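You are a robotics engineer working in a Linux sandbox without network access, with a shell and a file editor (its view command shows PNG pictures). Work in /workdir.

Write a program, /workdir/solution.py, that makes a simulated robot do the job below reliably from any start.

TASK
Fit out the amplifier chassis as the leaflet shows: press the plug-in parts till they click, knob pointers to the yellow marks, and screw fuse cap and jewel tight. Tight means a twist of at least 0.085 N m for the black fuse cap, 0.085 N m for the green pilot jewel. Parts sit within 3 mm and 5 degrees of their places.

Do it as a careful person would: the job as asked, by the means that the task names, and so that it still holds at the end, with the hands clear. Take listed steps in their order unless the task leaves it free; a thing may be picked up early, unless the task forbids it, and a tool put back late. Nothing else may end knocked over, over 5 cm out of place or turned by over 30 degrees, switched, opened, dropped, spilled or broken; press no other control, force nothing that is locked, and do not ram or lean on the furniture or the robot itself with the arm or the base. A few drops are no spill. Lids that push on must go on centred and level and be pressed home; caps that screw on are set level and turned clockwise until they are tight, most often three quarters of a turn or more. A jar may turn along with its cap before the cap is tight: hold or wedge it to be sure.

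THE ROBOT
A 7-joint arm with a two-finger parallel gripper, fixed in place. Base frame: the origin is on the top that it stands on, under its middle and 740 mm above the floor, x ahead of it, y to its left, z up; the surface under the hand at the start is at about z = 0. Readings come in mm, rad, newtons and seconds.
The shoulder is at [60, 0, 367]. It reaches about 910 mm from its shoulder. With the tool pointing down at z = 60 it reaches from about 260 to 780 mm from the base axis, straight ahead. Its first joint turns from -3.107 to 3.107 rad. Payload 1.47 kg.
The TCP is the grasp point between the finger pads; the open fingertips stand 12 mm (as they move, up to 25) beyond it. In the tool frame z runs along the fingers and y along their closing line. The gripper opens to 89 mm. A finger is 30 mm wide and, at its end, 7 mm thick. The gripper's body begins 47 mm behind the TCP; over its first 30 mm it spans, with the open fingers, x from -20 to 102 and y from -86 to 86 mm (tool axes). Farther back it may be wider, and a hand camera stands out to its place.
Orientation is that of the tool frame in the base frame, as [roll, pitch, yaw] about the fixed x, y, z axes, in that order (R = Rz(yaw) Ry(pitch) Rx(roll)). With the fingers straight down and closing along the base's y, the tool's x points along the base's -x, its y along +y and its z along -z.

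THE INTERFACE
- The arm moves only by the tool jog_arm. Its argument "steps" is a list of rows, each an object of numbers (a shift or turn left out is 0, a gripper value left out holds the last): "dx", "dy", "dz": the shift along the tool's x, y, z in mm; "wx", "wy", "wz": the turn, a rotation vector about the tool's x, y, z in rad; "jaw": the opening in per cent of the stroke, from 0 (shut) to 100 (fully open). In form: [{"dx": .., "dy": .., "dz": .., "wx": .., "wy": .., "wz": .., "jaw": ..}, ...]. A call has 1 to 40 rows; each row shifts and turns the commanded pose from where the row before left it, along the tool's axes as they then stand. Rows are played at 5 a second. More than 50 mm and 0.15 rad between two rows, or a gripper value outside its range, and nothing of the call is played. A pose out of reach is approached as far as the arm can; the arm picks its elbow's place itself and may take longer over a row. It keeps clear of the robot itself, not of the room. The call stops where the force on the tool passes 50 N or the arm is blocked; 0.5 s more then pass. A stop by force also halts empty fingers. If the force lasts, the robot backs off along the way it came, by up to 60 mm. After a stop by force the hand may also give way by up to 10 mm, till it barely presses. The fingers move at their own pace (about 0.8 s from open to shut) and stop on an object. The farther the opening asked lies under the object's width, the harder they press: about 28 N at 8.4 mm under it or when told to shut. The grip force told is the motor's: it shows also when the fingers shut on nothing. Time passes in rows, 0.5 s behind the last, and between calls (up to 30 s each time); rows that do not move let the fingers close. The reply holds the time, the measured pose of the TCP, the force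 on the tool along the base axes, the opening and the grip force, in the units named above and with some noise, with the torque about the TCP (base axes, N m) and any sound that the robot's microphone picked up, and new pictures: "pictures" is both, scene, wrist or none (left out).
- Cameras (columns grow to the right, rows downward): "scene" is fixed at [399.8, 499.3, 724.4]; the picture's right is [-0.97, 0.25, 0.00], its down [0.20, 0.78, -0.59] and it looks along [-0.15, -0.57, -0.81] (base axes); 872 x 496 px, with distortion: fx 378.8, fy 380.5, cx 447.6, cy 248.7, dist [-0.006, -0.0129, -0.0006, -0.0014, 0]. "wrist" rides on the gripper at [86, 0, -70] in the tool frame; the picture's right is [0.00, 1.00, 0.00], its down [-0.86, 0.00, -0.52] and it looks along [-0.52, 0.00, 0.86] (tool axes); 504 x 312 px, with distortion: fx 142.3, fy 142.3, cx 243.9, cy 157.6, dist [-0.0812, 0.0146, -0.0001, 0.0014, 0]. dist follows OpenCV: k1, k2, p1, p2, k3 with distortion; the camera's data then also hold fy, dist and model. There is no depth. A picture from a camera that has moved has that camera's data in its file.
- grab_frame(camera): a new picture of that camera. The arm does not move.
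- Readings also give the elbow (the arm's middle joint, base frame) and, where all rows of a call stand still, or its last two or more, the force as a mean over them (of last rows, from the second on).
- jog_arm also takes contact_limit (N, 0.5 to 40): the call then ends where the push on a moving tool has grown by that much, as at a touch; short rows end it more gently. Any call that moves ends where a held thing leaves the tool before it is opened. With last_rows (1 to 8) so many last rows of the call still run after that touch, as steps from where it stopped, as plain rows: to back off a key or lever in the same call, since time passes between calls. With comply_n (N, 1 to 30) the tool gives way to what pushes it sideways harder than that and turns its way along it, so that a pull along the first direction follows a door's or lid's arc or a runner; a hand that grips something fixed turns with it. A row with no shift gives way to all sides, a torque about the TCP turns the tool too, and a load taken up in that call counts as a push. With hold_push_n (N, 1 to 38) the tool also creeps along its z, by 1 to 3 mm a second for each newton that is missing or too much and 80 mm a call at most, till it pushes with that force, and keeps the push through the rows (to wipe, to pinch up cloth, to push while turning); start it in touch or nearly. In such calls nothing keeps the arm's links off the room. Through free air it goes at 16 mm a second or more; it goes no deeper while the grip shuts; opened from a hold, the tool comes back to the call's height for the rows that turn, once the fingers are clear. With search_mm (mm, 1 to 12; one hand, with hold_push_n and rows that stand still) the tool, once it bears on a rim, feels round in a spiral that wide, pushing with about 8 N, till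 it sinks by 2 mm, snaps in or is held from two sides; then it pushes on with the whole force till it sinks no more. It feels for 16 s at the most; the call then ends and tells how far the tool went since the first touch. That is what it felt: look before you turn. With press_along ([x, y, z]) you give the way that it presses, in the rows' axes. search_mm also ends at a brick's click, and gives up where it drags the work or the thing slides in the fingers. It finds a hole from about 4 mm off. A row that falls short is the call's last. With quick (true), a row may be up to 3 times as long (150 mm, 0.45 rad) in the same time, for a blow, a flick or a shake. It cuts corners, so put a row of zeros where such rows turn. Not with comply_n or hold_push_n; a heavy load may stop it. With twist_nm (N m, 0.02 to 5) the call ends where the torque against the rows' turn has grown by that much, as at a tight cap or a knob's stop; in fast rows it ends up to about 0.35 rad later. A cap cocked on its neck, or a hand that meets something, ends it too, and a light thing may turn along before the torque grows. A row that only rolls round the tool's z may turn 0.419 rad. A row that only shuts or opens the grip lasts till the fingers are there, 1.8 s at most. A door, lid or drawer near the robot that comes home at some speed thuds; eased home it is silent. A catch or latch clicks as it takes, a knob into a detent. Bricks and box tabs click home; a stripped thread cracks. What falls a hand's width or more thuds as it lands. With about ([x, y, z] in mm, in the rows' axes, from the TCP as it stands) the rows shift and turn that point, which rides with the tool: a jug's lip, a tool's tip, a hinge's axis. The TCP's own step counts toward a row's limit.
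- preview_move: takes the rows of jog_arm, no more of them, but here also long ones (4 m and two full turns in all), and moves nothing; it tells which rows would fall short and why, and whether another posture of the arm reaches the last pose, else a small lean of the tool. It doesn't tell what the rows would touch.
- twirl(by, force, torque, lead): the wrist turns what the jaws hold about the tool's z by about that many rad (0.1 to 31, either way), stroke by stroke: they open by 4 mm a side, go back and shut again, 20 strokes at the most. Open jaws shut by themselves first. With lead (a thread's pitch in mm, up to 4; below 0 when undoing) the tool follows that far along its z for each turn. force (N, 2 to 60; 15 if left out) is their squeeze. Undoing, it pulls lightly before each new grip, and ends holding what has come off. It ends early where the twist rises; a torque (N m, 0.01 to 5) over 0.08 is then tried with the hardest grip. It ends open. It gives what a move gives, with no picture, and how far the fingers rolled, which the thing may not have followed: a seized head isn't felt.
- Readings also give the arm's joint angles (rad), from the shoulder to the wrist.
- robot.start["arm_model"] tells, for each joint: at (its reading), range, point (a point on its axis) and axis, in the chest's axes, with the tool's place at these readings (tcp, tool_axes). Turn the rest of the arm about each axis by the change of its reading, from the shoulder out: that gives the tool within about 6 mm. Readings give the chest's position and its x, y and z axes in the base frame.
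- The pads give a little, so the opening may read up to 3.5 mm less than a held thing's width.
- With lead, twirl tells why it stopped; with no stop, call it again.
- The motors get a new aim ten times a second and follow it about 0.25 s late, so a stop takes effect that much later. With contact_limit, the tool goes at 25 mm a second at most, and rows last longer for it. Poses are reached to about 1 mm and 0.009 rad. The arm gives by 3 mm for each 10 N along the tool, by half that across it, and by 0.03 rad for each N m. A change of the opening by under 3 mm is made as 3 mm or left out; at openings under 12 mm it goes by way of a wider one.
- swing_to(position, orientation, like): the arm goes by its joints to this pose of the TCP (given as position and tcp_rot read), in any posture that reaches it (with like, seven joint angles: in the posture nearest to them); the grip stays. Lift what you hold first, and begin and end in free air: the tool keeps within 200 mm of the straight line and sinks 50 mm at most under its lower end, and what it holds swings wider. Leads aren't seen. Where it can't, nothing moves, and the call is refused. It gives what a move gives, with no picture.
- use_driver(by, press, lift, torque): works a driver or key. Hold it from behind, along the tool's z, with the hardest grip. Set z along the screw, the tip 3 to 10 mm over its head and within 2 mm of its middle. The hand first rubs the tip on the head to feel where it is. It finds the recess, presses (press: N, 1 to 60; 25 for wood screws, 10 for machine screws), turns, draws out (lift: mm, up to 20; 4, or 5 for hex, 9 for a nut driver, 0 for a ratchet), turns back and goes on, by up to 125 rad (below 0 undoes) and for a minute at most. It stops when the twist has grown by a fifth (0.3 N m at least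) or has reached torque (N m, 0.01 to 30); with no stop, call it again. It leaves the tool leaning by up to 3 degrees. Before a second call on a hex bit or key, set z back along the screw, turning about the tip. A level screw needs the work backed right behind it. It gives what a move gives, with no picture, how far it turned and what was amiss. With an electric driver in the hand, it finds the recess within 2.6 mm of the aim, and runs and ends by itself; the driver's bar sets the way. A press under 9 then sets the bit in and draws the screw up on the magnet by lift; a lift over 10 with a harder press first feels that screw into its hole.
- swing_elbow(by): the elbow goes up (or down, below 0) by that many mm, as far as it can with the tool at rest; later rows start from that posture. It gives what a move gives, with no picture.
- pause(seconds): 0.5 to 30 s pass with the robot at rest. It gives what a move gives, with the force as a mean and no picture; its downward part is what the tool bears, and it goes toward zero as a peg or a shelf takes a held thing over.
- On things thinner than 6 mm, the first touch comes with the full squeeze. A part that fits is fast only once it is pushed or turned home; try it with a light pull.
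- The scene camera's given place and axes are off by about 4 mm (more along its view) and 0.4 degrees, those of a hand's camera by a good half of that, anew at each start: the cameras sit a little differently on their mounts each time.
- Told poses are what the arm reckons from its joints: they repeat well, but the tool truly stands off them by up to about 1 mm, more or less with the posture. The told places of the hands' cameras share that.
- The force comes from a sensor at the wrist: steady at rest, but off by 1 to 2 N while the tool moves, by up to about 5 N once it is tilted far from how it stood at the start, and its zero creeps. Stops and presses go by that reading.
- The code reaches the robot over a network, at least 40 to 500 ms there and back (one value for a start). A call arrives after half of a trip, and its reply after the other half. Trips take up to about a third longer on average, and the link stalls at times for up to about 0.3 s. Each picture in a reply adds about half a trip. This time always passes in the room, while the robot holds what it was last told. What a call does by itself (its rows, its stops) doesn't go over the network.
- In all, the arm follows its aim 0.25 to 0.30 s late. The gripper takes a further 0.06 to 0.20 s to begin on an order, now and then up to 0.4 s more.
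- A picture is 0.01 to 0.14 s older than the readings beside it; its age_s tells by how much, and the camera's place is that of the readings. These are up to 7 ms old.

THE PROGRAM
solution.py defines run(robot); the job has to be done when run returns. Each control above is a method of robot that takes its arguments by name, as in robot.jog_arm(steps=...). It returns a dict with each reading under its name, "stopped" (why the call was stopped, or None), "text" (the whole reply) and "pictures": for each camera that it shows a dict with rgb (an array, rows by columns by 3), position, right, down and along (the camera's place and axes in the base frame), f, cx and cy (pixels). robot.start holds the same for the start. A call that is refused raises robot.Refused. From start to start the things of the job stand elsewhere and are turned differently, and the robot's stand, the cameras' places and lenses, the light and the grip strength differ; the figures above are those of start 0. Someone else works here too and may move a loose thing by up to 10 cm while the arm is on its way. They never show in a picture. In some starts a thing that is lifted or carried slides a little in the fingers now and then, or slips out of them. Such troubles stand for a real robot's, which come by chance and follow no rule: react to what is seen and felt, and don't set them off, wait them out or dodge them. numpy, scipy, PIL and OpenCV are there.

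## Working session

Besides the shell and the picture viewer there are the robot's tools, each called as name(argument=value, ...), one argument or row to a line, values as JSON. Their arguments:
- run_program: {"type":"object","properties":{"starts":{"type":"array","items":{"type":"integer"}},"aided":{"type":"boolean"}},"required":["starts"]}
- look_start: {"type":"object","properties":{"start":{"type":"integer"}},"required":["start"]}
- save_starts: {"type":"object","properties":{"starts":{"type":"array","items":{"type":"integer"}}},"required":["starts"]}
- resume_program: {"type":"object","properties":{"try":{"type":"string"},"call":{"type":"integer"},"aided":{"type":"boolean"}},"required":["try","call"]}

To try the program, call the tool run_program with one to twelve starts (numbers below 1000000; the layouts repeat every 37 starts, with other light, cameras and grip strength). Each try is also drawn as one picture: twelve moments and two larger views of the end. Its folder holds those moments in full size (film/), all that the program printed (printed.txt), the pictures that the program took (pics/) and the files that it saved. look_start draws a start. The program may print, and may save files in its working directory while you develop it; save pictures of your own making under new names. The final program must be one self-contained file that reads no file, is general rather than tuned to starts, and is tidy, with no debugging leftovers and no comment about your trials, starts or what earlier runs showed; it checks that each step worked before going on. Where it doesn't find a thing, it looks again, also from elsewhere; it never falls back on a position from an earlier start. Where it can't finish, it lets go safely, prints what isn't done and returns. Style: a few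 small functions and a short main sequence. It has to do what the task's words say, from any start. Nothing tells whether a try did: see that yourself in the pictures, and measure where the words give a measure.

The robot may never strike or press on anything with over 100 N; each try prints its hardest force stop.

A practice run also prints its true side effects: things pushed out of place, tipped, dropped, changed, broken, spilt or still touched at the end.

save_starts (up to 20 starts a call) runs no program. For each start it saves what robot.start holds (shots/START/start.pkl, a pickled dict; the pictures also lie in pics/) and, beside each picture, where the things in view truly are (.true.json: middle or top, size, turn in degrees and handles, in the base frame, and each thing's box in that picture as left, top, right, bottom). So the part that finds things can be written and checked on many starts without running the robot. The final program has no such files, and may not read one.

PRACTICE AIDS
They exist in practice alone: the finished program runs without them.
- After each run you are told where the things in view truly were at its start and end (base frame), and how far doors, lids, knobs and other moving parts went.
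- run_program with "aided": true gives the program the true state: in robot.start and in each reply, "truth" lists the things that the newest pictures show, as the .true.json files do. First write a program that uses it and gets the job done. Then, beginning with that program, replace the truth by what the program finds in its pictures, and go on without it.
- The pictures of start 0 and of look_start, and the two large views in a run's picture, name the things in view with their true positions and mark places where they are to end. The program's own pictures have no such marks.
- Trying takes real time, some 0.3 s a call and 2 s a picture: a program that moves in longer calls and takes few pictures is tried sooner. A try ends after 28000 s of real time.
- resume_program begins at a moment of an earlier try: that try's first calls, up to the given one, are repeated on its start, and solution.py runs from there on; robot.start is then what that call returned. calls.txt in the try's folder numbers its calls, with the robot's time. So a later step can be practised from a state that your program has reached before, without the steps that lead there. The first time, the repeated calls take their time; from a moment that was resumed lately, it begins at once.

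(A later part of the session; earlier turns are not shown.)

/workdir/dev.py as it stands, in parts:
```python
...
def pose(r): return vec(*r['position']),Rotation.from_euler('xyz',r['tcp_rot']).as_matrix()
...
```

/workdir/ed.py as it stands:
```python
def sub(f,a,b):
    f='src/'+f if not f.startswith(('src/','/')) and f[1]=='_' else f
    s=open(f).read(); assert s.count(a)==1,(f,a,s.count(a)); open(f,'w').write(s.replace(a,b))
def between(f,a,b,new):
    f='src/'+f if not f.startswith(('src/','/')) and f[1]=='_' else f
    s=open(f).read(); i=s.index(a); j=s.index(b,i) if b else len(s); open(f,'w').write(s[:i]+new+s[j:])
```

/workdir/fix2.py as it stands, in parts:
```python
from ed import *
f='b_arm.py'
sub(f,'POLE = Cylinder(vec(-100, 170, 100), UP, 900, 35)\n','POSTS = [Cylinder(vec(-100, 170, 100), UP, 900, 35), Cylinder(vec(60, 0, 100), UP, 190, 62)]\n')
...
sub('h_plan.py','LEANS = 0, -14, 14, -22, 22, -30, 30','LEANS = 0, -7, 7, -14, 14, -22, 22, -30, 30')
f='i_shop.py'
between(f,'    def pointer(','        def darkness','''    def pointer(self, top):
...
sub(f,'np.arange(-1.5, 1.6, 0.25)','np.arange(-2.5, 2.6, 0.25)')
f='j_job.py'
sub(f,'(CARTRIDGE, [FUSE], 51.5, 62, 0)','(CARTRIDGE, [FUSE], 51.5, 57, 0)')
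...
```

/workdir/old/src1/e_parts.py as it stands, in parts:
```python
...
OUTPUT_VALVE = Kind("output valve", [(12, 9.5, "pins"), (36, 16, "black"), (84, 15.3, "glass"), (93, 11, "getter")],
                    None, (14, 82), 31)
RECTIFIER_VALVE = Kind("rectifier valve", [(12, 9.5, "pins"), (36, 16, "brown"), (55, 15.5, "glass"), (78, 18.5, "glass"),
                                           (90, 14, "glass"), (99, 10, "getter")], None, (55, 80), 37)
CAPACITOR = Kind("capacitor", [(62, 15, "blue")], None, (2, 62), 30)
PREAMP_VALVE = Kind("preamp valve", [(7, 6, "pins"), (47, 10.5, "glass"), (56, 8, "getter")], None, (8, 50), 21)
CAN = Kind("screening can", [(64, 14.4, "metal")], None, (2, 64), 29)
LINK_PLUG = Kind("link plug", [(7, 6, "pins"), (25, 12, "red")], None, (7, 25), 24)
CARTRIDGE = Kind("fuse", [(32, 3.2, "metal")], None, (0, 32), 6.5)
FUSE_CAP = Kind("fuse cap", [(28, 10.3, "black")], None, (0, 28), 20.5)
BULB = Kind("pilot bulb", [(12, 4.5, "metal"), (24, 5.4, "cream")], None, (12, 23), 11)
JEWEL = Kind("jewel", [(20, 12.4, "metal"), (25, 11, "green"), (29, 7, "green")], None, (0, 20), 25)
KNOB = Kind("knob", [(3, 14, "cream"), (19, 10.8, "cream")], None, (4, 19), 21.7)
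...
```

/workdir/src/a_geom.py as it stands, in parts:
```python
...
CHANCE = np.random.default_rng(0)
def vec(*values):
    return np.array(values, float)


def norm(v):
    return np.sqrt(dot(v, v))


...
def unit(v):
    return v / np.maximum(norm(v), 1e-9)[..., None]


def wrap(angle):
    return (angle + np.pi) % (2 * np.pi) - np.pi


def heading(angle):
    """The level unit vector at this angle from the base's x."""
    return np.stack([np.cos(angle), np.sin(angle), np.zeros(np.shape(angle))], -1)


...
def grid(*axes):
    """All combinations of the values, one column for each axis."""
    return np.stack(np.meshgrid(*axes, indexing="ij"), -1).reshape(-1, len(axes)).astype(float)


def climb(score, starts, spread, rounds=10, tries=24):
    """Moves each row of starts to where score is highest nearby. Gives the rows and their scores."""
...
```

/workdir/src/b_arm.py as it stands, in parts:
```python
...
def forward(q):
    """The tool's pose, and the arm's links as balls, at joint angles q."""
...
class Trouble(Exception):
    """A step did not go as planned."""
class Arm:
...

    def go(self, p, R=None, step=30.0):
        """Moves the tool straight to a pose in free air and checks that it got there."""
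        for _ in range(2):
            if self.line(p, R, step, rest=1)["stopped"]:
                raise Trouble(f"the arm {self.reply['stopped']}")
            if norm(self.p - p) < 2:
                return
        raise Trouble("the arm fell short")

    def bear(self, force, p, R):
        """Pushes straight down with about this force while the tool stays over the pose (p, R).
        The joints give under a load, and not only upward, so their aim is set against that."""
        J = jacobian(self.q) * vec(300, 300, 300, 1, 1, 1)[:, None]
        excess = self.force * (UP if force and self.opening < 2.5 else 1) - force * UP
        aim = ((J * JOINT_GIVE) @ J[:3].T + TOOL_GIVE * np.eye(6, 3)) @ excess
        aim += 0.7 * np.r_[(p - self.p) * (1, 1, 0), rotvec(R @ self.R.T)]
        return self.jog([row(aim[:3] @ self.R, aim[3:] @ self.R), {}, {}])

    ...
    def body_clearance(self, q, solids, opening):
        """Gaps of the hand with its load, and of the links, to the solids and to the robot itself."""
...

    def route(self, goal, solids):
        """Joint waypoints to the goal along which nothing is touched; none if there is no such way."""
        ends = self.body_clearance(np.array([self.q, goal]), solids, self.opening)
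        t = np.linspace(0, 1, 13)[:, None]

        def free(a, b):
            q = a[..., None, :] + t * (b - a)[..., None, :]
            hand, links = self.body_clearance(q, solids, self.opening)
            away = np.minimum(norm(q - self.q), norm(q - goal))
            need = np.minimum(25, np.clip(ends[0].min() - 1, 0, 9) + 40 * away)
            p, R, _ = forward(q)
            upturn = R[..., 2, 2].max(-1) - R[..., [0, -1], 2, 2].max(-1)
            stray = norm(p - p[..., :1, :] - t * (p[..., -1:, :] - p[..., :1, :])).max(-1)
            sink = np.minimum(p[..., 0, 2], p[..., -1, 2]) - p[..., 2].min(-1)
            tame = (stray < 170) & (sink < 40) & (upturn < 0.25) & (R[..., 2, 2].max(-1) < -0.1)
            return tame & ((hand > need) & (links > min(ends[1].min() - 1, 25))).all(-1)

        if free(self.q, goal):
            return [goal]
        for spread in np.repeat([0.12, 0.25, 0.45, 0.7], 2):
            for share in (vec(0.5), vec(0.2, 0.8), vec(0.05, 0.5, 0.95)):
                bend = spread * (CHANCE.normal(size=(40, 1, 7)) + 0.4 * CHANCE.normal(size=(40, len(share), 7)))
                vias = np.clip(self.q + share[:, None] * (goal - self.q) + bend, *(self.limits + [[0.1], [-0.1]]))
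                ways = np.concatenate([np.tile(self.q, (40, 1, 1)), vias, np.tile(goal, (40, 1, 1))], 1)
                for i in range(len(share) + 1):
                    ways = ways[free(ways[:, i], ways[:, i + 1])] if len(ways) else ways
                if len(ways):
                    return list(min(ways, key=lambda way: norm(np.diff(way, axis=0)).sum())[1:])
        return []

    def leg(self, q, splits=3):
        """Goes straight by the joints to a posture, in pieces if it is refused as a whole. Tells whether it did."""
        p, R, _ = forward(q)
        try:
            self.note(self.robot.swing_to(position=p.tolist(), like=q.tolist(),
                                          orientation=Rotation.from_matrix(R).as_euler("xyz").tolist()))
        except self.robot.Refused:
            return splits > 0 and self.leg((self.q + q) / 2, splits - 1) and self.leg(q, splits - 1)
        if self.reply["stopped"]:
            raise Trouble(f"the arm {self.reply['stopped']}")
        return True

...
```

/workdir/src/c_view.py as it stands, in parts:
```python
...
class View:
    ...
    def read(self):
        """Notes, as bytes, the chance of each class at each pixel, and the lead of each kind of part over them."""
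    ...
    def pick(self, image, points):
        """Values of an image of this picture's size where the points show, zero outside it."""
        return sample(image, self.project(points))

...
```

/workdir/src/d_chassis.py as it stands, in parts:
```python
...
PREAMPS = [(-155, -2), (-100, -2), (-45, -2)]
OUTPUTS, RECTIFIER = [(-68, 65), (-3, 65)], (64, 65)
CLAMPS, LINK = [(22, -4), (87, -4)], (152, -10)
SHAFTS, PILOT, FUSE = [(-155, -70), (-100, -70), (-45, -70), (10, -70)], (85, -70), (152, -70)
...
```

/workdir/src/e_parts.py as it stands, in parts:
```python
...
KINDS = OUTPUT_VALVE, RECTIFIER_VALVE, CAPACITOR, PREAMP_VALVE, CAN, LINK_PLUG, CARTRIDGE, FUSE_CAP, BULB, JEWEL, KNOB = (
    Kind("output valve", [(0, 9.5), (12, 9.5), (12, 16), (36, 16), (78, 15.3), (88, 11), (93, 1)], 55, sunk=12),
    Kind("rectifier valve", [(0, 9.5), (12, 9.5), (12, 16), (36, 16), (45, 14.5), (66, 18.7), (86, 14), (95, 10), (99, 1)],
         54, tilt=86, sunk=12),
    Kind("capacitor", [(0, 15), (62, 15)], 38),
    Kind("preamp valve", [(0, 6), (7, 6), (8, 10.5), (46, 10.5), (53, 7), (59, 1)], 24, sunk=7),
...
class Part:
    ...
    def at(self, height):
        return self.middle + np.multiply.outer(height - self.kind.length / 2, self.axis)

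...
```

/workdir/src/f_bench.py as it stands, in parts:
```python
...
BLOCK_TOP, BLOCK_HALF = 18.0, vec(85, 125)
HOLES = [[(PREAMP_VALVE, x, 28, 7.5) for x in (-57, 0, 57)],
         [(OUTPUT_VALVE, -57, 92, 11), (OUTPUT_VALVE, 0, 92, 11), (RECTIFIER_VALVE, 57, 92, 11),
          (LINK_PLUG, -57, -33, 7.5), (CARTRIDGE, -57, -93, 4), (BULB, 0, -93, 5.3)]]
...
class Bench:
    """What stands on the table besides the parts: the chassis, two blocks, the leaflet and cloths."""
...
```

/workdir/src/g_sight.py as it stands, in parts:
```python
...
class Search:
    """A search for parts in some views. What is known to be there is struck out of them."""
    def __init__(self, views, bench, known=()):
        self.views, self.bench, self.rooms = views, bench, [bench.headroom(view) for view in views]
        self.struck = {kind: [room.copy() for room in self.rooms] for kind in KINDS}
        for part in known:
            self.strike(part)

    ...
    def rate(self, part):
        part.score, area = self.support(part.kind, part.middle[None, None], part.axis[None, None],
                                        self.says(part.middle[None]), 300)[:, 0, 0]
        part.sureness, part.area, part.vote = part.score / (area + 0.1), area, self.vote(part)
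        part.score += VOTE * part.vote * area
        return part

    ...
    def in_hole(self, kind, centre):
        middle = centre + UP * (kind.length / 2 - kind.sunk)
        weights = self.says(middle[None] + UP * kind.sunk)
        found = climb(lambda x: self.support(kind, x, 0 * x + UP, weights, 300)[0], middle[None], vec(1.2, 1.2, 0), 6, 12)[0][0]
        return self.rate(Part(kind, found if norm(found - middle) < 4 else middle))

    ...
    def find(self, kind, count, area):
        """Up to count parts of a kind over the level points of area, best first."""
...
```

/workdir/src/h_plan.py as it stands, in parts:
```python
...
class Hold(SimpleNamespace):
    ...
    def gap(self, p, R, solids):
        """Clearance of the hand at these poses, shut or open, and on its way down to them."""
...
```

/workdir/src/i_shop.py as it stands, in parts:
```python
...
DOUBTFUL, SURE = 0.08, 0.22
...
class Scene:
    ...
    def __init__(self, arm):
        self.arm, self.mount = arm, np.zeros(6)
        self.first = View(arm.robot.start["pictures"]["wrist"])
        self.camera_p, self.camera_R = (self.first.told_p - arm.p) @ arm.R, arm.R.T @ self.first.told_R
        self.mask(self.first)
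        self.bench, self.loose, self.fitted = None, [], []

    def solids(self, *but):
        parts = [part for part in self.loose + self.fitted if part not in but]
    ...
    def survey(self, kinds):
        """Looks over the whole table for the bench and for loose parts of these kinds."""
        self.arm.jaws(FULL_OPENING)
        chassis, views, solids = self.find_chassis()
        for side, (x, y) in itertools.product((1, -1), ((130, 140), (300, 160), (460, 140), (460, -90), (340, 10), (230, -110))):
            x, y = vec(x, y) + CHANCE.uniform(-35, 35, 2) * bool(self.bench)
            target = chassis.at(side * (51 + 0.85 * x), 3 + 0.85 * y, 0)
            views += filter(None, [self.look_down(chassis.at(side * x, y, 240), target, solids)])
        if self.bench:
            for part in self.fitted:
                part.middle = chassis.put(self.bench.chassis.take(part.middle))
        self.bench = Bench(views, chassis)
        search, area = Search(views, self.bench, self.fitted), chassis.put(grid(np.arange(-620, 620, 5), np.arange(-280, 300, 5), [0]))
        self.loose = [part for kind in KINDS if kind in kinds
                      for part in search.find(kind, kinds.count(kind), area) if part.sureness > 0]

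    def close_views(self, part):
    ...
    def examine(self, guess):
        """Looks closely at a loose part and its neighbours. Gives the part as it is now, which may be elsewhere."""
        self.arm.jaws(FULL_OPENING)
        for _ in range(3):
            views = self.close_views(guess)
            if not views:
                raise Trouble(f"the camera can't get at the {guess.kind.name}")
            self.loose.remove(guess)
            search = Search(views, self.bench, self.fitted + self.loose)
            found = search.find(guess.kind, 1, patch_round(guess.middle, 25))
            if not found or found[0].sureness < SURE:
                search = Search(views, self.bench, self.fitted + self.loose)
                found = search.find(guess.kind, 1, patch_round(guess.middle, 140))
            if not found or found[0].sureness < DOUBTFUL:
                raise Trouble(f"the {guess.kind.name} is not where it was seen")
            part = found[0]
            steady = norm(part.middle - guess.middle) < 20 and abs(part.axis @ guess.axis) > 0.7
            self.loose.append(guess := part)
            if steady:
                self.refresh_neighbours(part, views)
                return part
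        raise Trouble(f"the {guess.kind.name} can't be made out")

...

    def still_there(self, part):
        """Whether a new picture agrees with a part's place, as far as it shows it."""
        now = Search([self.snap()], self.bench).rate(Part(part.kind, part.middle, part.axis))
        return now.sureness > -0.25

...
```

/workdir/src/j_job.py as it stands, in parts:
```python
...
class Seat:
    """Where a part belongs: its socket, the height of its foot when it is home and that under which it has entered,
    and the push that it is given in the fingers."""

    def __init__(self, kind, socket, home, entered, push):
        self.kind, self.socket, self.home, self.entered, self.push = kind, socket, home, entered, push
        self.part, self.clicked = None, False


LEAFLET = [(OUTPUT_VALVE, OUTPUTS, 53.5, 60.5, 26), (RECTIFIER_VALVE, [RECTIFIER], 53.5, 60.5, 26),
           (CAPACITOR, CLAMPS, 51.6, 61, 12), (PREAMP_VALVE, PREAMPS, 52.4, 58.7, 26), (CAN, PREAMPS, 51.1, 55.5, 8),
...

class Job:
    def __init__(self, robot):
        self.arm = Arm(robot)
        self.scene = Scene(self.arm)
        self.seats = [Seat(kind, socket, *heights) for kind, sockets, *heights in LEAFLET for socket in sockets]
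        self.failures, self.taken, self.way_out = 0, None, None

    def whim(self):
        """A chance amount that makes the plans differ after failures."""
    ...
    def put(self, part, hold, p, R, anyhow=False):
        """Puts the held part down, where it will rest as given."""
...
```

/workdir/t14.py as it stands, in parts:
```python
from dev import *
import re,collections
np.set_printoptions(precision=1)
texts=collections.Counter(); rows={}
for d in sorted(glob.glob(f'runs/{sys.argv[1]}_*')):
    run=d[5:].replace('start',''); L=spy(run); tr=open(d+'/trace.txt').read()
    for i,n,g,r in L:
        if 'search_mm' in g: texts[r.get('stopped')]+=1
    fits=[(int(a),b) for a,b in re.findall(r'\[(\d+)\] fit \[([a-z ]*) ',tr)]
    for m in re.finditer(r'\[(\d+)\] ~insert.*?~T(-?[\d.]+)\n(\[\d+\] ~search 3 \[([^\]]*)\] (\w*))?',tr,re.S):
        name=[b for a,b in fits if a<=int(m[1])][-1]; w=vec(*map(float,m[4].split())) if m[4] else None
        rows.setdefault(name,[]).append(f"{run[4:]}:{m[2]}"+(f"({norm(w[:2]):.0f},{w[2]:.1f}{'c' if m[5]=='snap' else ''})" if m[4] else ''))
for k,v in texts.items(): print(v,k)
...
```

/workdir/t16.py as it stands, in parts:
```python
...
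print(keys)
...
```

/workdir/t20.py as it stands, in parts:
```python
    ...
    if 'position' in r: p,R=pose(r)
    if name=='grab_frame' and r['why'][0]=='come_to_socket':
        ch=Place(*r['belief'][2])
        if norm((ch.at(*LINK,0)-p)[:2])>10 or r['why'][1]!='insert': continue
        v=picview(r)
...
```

View /workdir/v/a.png

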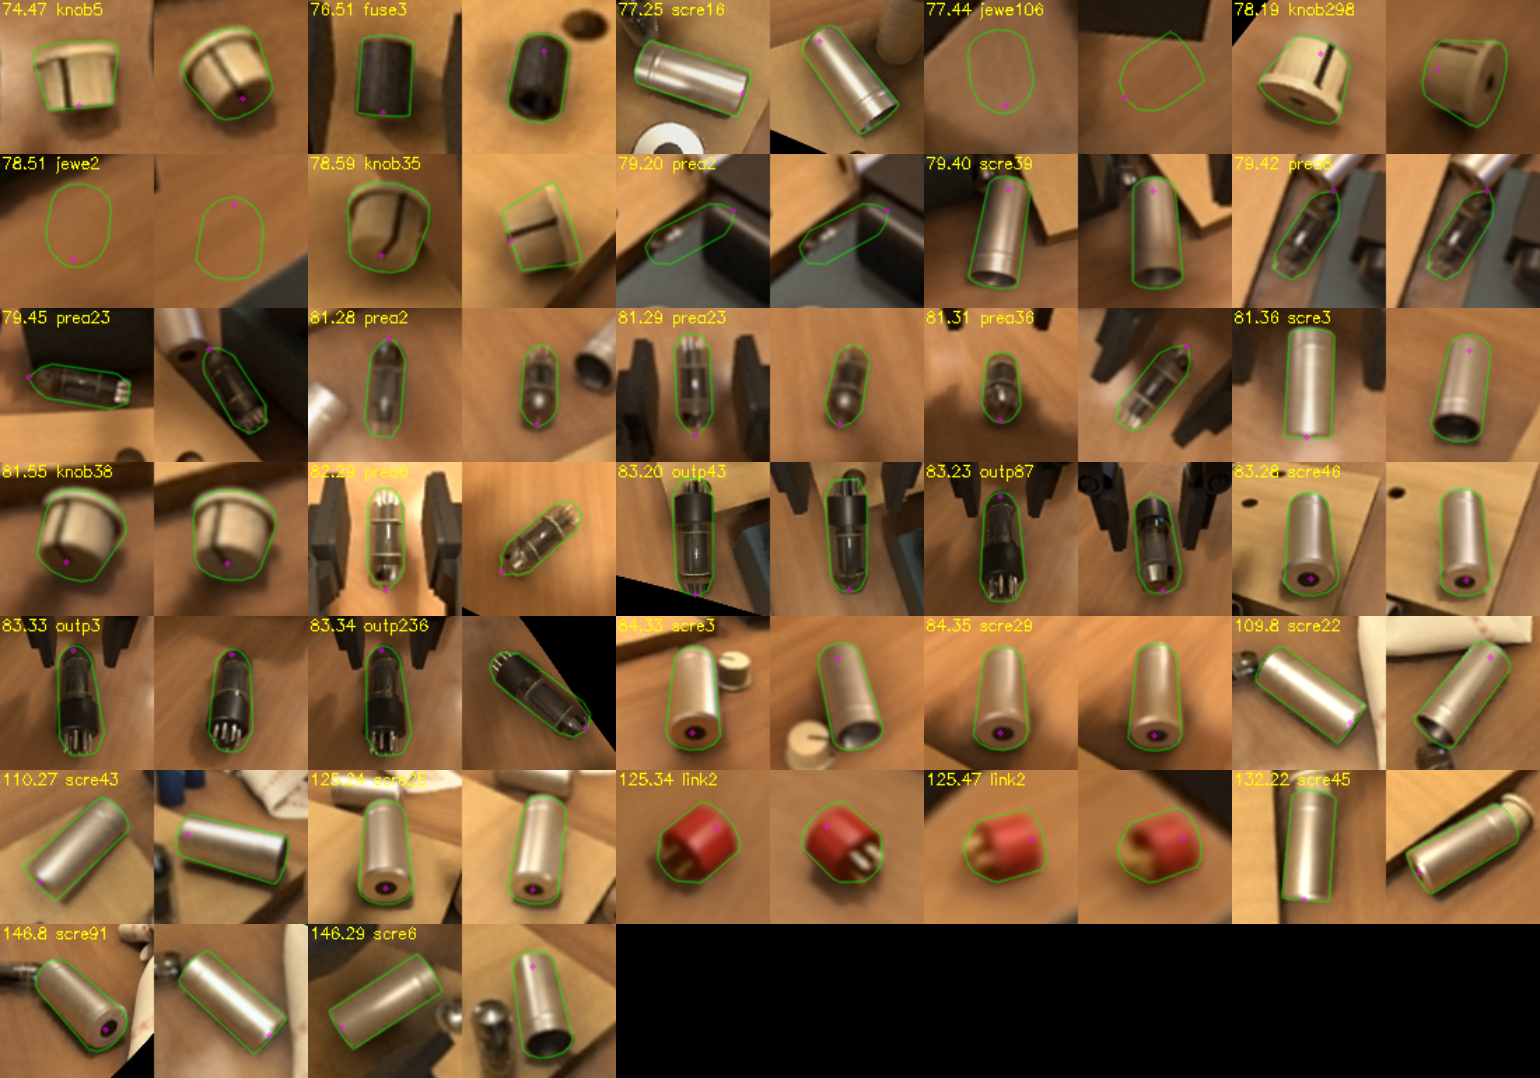

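```bash
cd /workdir; export OMP_NUM_THREADS=1 OPENBLAS_NUM_THREADS=1; sed -i "s/r\['why'\]\[0\]=='come_to_socket'/'come_to_socket' in r['why']/; s/r\['why'\]\[1\]!='insert'/'insert' not in r['why']/" t20.py; python3 t20.py
```

```text
031_78 755 [('amplifier chassis', [270.0, 280.0, 51.0], -90.0)] [269.21 279.24   4.71] 270.13618207130554 roll 59.668942125300056
031_78 844 [('amplifier chassis', [270.0, 280.0, 51.0], -90.0)] [269.21 279.24   4.71] 270.13618207130554 roll 119.88680639354959
031_78 910 [('amplifier chassis', [270.0, 280.0, 51.0], -90.0)] [269.21 279.24   4.71] 270.13618207130554 roll -120.42231020362144
031_77 694 [('amplifier chassis', [346.0, -110.0, 51.0], -133.0)] [ 344.38 -109.      3.96] 226.8013118945939 roll -31.755861112757895
031_79 1320 [('amplifier chassis', [270.0, 180.0, 51.0], -90.0)] [268.86 181.08   4.72] 270.2263475988432 roll -45.50168302923055
031_85 657 [('amplifier chassis', [270.0, 230.0, 51.0], -90.0)] [269.04 229.42   4.71] 269.98460939405066 roll 150.29055065371193
031_82 592 [('amplifier chassis', [292.0, 72.0, 51.0], -95.0)] [290.71  72.58   4.63] 265.0138742502952 roll -55.014225015544696Traceback (most recent call last):
  File "/workdir/t20.py", line 16, in <module>
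    cv2.imwrite('v/a.png',tile(ims,4))
                          ~~~~^^^^^^^
  File "/workdir/tools_sheet.py", line 11, in sheet
    cv2.imwrite(out,S)
    ~~~~~~~~~~~^^^^^^^
cv2.error: OpenCV(4.12.0) :-1: error: (-5:Bad argument) in function 'imwrite'
> Overload resolution failed:
>  - Expected 'filename' to be a str or path-like object
>  - Expected 'filename' to be a str or path-like object
```

View /workdir/v/a.png

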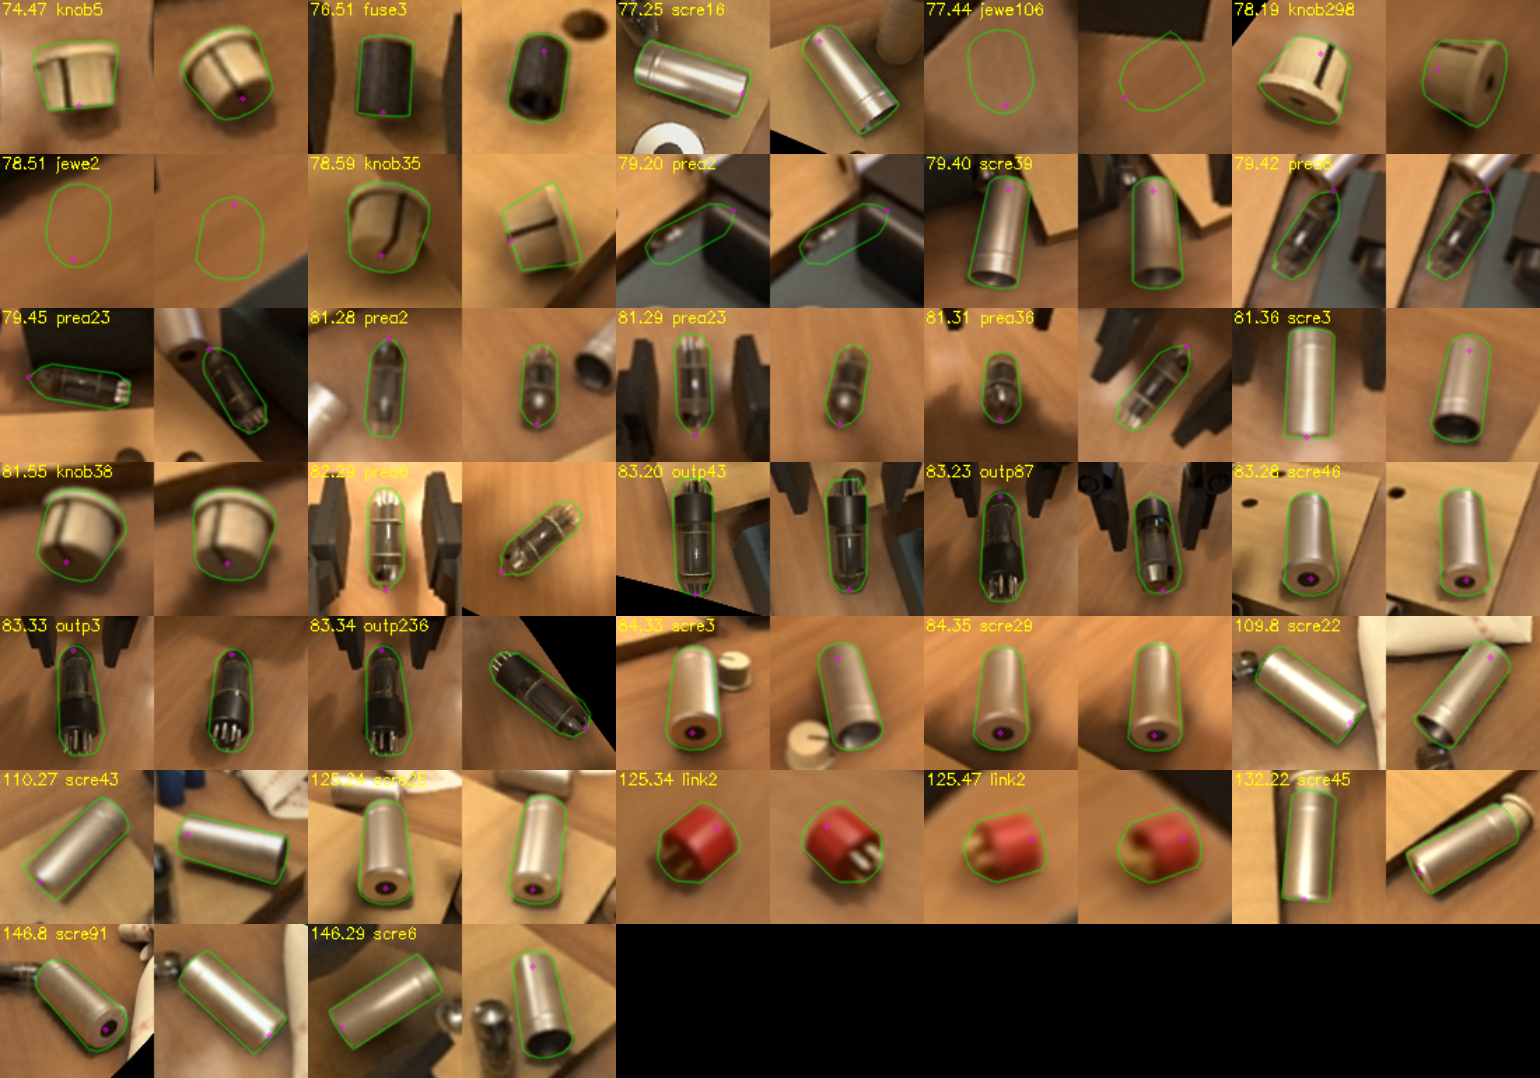

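```bash
cd /workdir; export OMP_NUM_THREADS=1 OPENBLAS_NUM_THREADS=1; cat tools_sheet.py; sed -i "s|cv2.imwrite('v/a.png',tile(ims,4))|tile(ims,'v/a.png',4)|" t20.py; rm v/a.png; python3 t20.py >/dev/null; ls -la v/a.png
```

```text
import sys,cv2,numpy as np
def sheet(files,out,cols=2,scale=1.0,label=True):
    ims=[cv2.imread(f) if isinstance(f,str) else f for f in files]
    ims=[cv2.resize(i,None,fx=scale,fy=scale,interpolation=cv2.INTER_CUBIC if scale>1 else cv2.INTER_AREA) for i in ims]
    h=max(i.shape[0] for i in ims);w=max(i.shape[1] for i in ims)
    rows=(len(ims)+cols-1)//cols
    S=np.zeros((rows*h,cols*w,3),np.uint8)
    for k,i in enumerate(ims):
        r,c=divmod(k,cols);S[r*h:r*h+i.shape[0],c*w:c*w+i.shape[1]]=i
        if label and isinstance(files[k],str): cv2.putText(S,files[k][-32:],(c*w+3,r*h+14),0,0.45,(0,255,255),1)
    cv2.imwrite(out,S)
if __name__=='__main__':
    sheet(sys.argv[4:],sys.argv[1],int(sys.argv[2]),float(sys.argv[3]))
-rw-r--r-- 1 agent agent 1044790 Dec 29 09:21 v/a.png
```

View /workdir/v/a.png

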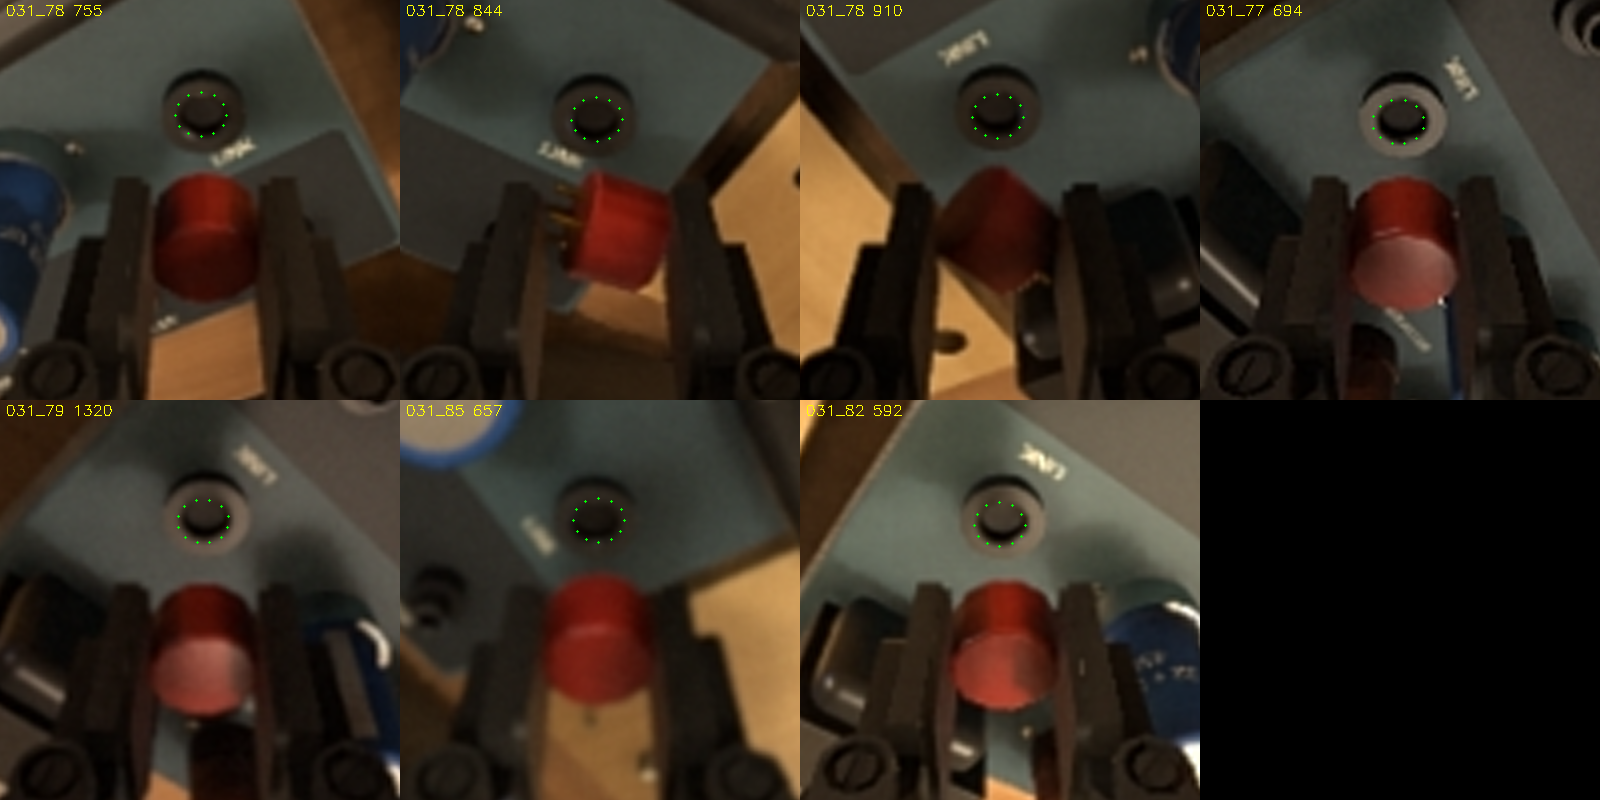

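```bash
cd /workdir; export OMP_NUM_THREADS=1 OPENBLAS_NUM_THREADS=1; cp -r src old/src9; python3 t19.py 2>&1 | cut -c1-330; tail -2 v/e24.log; grep -n "holes\|\.sunk" src/[a-j]_*.py *.py | grep -v "^solution" | cut -c1-150 | head -30
```

```text
{}
   point1 n137 bad1 mean 0.1 sd 1.05 max 3.4 off 0.75 cmin 0.22;   come_1 n74 bad0 mean -0.0 sd 1.05 max 3.3 off 0.57 cmin 0.12;   still0 n88 bad0 mean 0.0 sd 1.32 max 3.8 off 0.52 cmin 0.13;   look0 n59 bad0 mean 0.4 sd 1.30 max 3.5 off 0.49 cmin 0.23;
{'mode': 1}
   point1 n137 bad1 mean 0.2 sd 1.00 max 2.9 off 0.76 cmin 0.21;   come_1 n74 bad0 mean 0.0 sd 1.36 max 6.5 off 0.55 cmin 0.11;   still0 n88 bad0 mean 0.0 sd 1.72 max 5.1 off 0.52 cmin 0.13;   look0 n59 bad0 mean 0.2 sd 1.01 max 2.3 off 0.50 cmin 0.22;
{'mode': 1, 'r0': 1.2, 'r1': 9.3}
   point1 n137 bad1 mean 0.1 sd 0.92 max 3.0 off 0.77 cmin 0.20;   come_1 n74 bad0 mean 0.1 sd 1.23 max 3.6 off 0.57 cmin 0.11;   still0 n88 bad0 mean 0.1 sd 1.29 max 3.6 off 0.53 cmin 0.13;   look0 n59 bad0 mean 0.3 sd 0.83 max 2.1 off 0.49 cmin 0.21;
{'mode': 3, 'r0': 1.2, 'r1': 9.3}
   point1 n137 bad1 mean 0.1 sd 0.87 max 3.0 off 0.77 cmin 0.23;   come_1 n74 bad0 mean 0.1 sd 1.19 max 3.2 off 0.57 cmin 0.12;   still0 n88 bad0 mean 0.1 sd 1.27 max 3.5 off 0.53 cmin 0.15;   look0 n59 bad0 mean 0.3 sd 0.80 max 2.1 off 0.50 cmin 0.26;
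{'mode': 1, 'r0': 1.2, 'r1': 9.3, 'side': 1.9}
   point1 n137 bad1 mean 0.0 sd 0.95 max 3.1 off 0.77 cmin 0.26;   come_1 n74 bad0 mean 0.0 sd 1.10 max 3.7 off 0.58 cmin 0.15;   still0 n88 bad0 mean 0.2 sd 1.26 max 3.9 off 0.54 cmin 0.18;   look0 n59 bad0 mean 0.2 sd 0.74 max 2.2 off 0.50 cmin 0.26;
{'mode': 1, 'r0': 1.2, 'r1': 9.3, 'pen': 0.02}
   point1 n137 bad1 mean 0.3 sd 1.19 max 3.5 off 0.68 cmin 0.20;   come_1 n74 bad0 mean 0.2 sd 1.18 max 3.1 off 0.49 cmin 0.11;   still0 n88 bad0 mean 0.1 sd 1.28 max 3.5 off 0.46 cmin 0.13;   look0 n59 bad0 mean 0.2 sd 1.03 max 3.1 off 0.45 cmin 0.22;
{'mode': 1, 'r0': 1.2, 'r1': 9.3, 'pen': 0.06}
   point1 n137 bad1 mean 0.7 sd 2.24 max 7.9 off 0.54 cmin 0.20;   come_1 n74 bad0 mean 0.4 sd 1.72 max 4.5 off 0.39 cmin 0.11;   still0 n88 bad0 mean -0.0 sd 1.69 max 4.7 off 0.37 cmin 0.13;   look0 n59 bad0 mean 0.2 sd 1.60 max 4.0 off 0.36 cmin 0.21;
{'mode': 1, 'r0': 0.5, 'r1': 9.8, 'pen': 0.02}
   point1 n137 bad1 mean 0.2 sd 1.14 max 3.3 off 0.69 cmin 0.19;   come_1 n74 bad0 mean 0.2 sd 1.27 max 4.2 off 0.51 cmin 0.10;   still0 n88 bad0 mean 0.1 sd 1.29 max 3.1 off 0.47 cmin 0.13;   look0 n59 bad0 mean 0.2 sd 1.01 max 2.6 off 0.45 cmin 0.21;
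{'r0': 1.2, 'r1': 9.3, 'pen': 0.03}
   point1 n137 bad0 mean 0.3 sd 1.05 max 2.7 off 0.71 cmin 0.20;   come_1 n74 bad0 mean 0.1 sd 1.04 max 4.4 off 0.54 cmin 0.11;   still0 n88 bad0 mean 0.2 sd 1.04 max 2.3 off 0.50 cmin 0.13;   look0 n59 bad0 mean 0.3 sd 0.97 max 3.3 off 0.47 cmin 0.23;
30000 588 0.253
6347 weights
src/e_parts.py:11:        self.name, self.grip, self.tilt, self.sunk, self.rise = name, grip, np.radians(tilt), sunk, rise
src/f_bench.py:73:        self.holes = [(kind, block.at(x, y, BLOCK_TOP), radius)
src/f_bench.py:74:                      for block, holes in zip(self.blocks, HOLES) for kind, x, y, radius in holes]
src/g_sight.py:115:        middle = centre + UP * (kind.length / 2 - kind.sunk)
src/g_sight.py:116:        weights = self.says(middle[None] + UP * kind.sunk)
src/g_sight.py:122:        holes = [self.in_hole(kind, centre) for holder, centre, _ in self.bench.holes
src/g_sight.py:128:            return holes
src/g_sight.py:135:        return holes + [part for part in self.settle(kind, np.r_[poses, flipped])
src/g_sight.py:136:                        if not any(part.axis[2] > 0.9 and norm((part.middle - hole.middle)[:2]) < 6 for hole in holes)]
cfg.py:14:        ok=(room>r+(4 if small else 12))&(np.min([norm(pts-h[1]) for h in b.holes],0)>r+12)
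cfg_collect.py:14:        ok=(room>r+(4 if small else 12))&(np.min([norm(pts-h[1]) for h in b.holes],0)>r+12)
```

```bash
cd /workdir; export OMP_NUM_THREADS=1 OPENBLAS_NUM_THREADS=1; cat > e1.py <<'E'
from ed import *
# ---- arm
between('b_arm.py','    def go(self','    def bear(','''    def go(self, p, R=None, step=30.0, **options):
        """Moves the tool straight to a pose in free air and checks that it got there."""
        for _ in range(2):
            if self.line(p, R, step, rest=1, **options)["stopped"]:
                raise Trouble(f"the arm {self.reply['stopped']}")
            if norm(self.p - p) < 2:
                return
        raise Trouble("the arm fell short")

''')
between('b_arm.py','    def route(self','    def leg(','''    def passable(self, a, b, ends, solids):
        """Whether straight moves of the joints from a to b touch nothing and keep the hand downward and near its line.
        Next to the ends of the way the room may be as tight as it is there."""
        t = np.linspace(0, 1, 6 + int(5 * norm(b - a).max(initial=0)))[:, None]
        q = a[:, None] + t * (b - a)[:, None]
        p, R, _ = forward(q)
        upturn = R[..., 2, 2].max(1) - R[:, [0, -1], 2, 2].max(1)
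        stray = norm(p - p[:, :1] - t * (p[:, -1:] - p[:, :1])).max(1)
        sink = p[:, [0, -1], 2].min(1) - p[..., 2].min(1)
        free = (stray < 170) & (sink < 40) & (upturn < 0.25) & (R[..., 2, 2].max(1) < -0.1)
        if free.any():
            hand, links = self.body_clearance(q[free], solids, self.opening)
            hand_room, link_room = (gap.min() - 1 for gap in self.body_clearance(ends, solids, self.opening))
            away = 40 * norm(q[free, :, None] - ends).min(-1)
            free[free] = ((hand > np.minimum(25, np.clip(hand_room, 0, 9) + away)) & (links > min(link_room, 25))).all(1)
        return free

    def route(self, goal, solids):
        """Joint waypoints to the goal along which nothing is touched; none if there is no such way.
        Trees of free moves grow from both ends until they meet."""
        ends = np.array([self.q, goal])
        trees, fresh = [[[self.q]], [[goal]]], [[self.q]]
        for count, spread in enumerate(np.geomspace(0.15, 1.6, 40)):
            tree = trees[1 - count % 2]
            tips, new = (np.reshape([way[-1] for way in ways], (-1, 7)) for ways in (tree, fresh))
            nearest = norm(new[:, None] - tips).argmin(1)
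            joined = [fresh[i] + tree[nearest[i]][::-1] for i in np.flatnonzero(self.passable(new, tips[nearest], ends, solids))]
            if joined:
                way = np.array(min(joined, key=lambda way: norm(np.diff(way, axis=0)).sum()))
                return self.shortened(way[::-1] if count % 2 else way, solids)
            aims = self.q + CHANCE.random((60, 1)) * (goal - self.q) + spread * CHANCE.normal(size=(60, 7))
            aims = np.clip(aims, *(self.limits + [[0.1], [-0.1]]))
            nearest = norm(aims[:, None] - tips).argmin(1)
            steps = aims - tips[nearest]
            aims = tips[nearest] + unit(steps) * np.minimum(norm(steps), CHANCE.uniform(0.3, 1.5, 60))[:, None]
            fresh = [tree[nearest[i]] + [aims[i]] for i in np.flatnonzero(self.passable(tips[nearest], aims, ends, solids))]
            tree += fresh
        return []

    def shortened(self, way, solids):
        """The waypoints after the first that a way can't do without."""
        kept = [0]
        while (i := kept[-1]) < len(way) - 1:
            free = self.passable(way[i] + 0 * way[i + 1:], way[i + 1:], way[[0, -1]], solids)
            kept.append(i + 1 + np.flatnonzero(free).max(initial=0))
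        return list(way[kept[1:]])

''')
# ---- seats move next to the kinds
s=open('src/j_job.py').read()
between('j_job.py','LEAFLET = [','class Job:','')
open('src/e_parts.py','a').write('''

# In the leaflet's order: the kind, its sockets, the height of its foot when it is home and that under which
# it has entered, and the push that it is given in the fingers.
LEAFLET = [(OUTPUT_VALVE, OUTPUTS, 53.5, 60.5, 26), (RECTIFIER_VALVE, [RECTIFIER], 53.5, 60.5, 26),
           (CAPACITOR, CLAMPS, 51.6, 61, 12), (PREAMP_VALVE, PREAMPS, 52.4, 58.2, 26), (CAN, PREAMPS, 51.1, 55.5, 8),
           (LINK_PLUG, [LINK], 52.5, 57.8, 26), (CARTRIDGE, [FUSE], 51.5, 57, 0), (FUSE_CAP, [FUSE], 61.0, 66.5, 0),
           (BULB, [PILOT], 52.1, 59, 26), (JEWEL, [PILOT], 56.8, 62.5, 0), (KNOB, SHAFTS, 54.1, 63, 0)]
''')
sub('j_job.py','''    """Where a part belongs: its socket, the height of its foot when it is home and that under which it has entered,
    and the push that it is given in the fingers."""''','''    """Where a part belongs, and how far its fitting has come."""''')
sub('f_bench.py','''        self.holes = [(kind, block.at(x, y, BLOCK_TOP), radius)
                      for block, holes in zip(self.blocks, HOLES) for kind, x, y, radius in holes]
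''','''        self.holes = [(kind, block.at(x, y, BLOCK_TOP), radius)
                      for block, holes in zip(self.blocks, HOLES) for kind, x, y, radius in holes]
        self.holes += [(kind, chassis.at(*socket, home + 1.5 + kind.sunk), 0) for kind, sockets, home, *_ in LEAFLET for socket in sockets]
''')
sub('g_sight.py','''        self.struck = {kind''','''        self.known, self.struck = known, {kind''')
sub('g_sight.py','''        holes = [self.in_hole(kind, centre) for holder, centre, _ in self.bench.holes
                 if holder is kind and norm(spots - centre).min() < 8]
''','''        holes = [self.in_hole(kind, centre) for holder, centre, _ in self.bench.holes
                 if holder is kind and norm((spots - centre)[:, :2]).min() < 8
                 and not any(part.kind is kind and norm((part.middle - centre)[:2]) < 8 for part in self.known)]
''')
# ---- scene
sub('i_shop.py','''        self.bench, self.loose, self.fitted = None, [], []
''','''        self.bench, self.loose, self.fitted = None, [], []
        self.stale, self.vain_views = True, []
''')
sub('i_shop.py','''        self.bench = Bench(views, chassis)
        search, area = Search(views, self.bench, self.fitted), chassis.put(grid(np.arange(-620, 620, 5), np.arange(-280, 300, 5), [0]))
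        self.loose = [part for kind in KINDS if kind in kinds
                      for part in search.find(kind, kinds.count(kind), area) if part.sureness > 0]
''','''        self.bench, self.stale = Bench(views, chassis), False
        search = Search(views + self.vain_views[-8:], self.bench, self.fitted)
        area = chassis.put(grid(np.arange(-620, 620, 5), np.arange(-280, 300, 5), [0]))
        self.loose = [part for kind in KINDS if kind in kinds
                      for part in search.find(kind, kinds.count(kind), area) if part.sureness > 0]
''')
sub('i_shop.py','''            if not found or found[0].sureness < DOUBTFUL:
''','''            if not found or found[0].sureness < DOUBTFUL:
                self.stale, self.vain_views = True, self.vain_views + views
''')
sub('i_shop.py','''            if steady:
''','''            if steady:
                self.vain_views = []
''')
between('i_shop.py','    def still_there(',None,'''    def shows(self, view, part):
        """Whether a picture agrees with a part's place, as far as it shows it."""
        return Search([view], self.bench).rate(Part(part.kind, part.middle, part.axis)).sureness > -0.25

    def pointer(self, view, top):
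        """The angle by which the knob with this top has to turn to point at its mark."""
        light = view.rgb.sum(-1, dtype=np.float32)

        def darkness(lines):
            along, across = heading(lines[..., 0]), heading(lines[..., 0] + np.pi / 2)
            points = (top + lines[..., 1:] * across)[..., None, :] + np.linspace(1.2, 9.3, 17)[:, None] * along[..., None, :]
            left, line, right = (view.pick(light, points + offset * across[..., None, :]) for offset in (-1.7, 0, 1.7))
            return (1 - line / np.maximum(np.minimum(left, right), 1)).clip(-0.2).mean(-1) * (1 - 0.02 * lines[..., 1] ** 2)

        lines = grid(np.radians(np.arange(0, 360, 3)), np.arange(-2.5, 2.6, 0.25))
        best, contrast = climb(darkness, lines[[darkness(lines).argmax()]], vec(0.04, 0.2))
        if contrast[0] < 0.1:
            raise Trouble("the knob's pointer doesn't show")
        return wrap(self.bench.chassis.pose[2] + np.pi / 2 - best[0, 0])
''')
E
python3 e1.py; python3 t16.py 2>&1 | tail -30 | cut -c1-250; python3 t14.py 031_82 2>&1 | tail -5 | cut -c1-200
```

```text
     output valve 10.2 3.8 [-0.9, 0.5, -3.8]  78 155
     output valve 10.9 4.0 [0.5, 1.0, -4.3]  74 97
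     output valve 20.4 13.9 [0.6, -2.8, -4.4]  83 87
     output valve 20.5 14.7 [-0.2, -2.0, -4.5]  83 78
     output valve 20.6 15.0 [0.2, 1.6, -4.6]  83 73
     output valve 21.5 21.0 [-2.0, 2.3, -0.6]  83 115
     preamp valve 7.5 2.6 [0.8, 0.3, -2.6]  77 270
     preamp valve 7.5 3.3 [0.2, -0.1, -2.5]  78 380
     preamp valve 7.6 2.7 [0.3, 0.4, -2.3]  77 240
     preamp valve 7.6 2.9 [-0.4, 0.0, -2.6]  74 280
     preamp valve 7.7 2.8 [-0.3, -0.7, -2.7]  81 692
     preamp valve 8.1 1.1 [0.3, -0.1, -4.5] snap 85 282
     preamp valve 8.1 3.2 [0.0, -0.5, -2.7]  81 896
     preamp valve 8.1 4.1 [-0.6, -1.2, -3.8]  81 562
     preamp valve 8.3 3.6 [-0.4, 0.0, -2.2]  83 610
     rectifier valve 8.7 2.7 [2.1, 0.2, -4.6]  75 164
     rectifier valve 9.0 3.2 [0.4, -2.4, -4.4]  81 456
     rectifier valve 9.0 3.3 [-0.3, -4.1, -4.7]  76 155
     rectifier valve 9.3 3.4 [0.5, -2.2, -4.2]  83 503
     rectifier valve 9.3 3.7 [1.3, -0.5, -4.6]  85 167
     rectifier valve 9.7 3.5 [2.5, 1.3, -4.4]  77 135
     rectifier valve 9.8 3.2 [1.1, 0.7, -4.1]  78 190
     rectifier valve 10.0 3.1 [0.9, 1.2, -5.1]  84 185
     rectifier valve 10.2 3.6 [-0.5, -2.7, -4.8]  79 414
     rectifier valve 10.2 3.8 [-0.4, -2.2, -4.3]  82 155
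     rectifier valve 10.5 3.2 [-0.7, -2.5, -4.0]  74 173
     screening can 4.7 -0.4 [-0.8, -0.6, -4.9]  78 477
     screening can 6.3 1.4 [-1.6, -1.1, -4.9]  74 642
     screening can 6.7 0.8 [-1.6, -0.9, -0.5]  84 652
     screening can 8.3 1.1 [-0.2, -1.0, -1.1]  85 437
```

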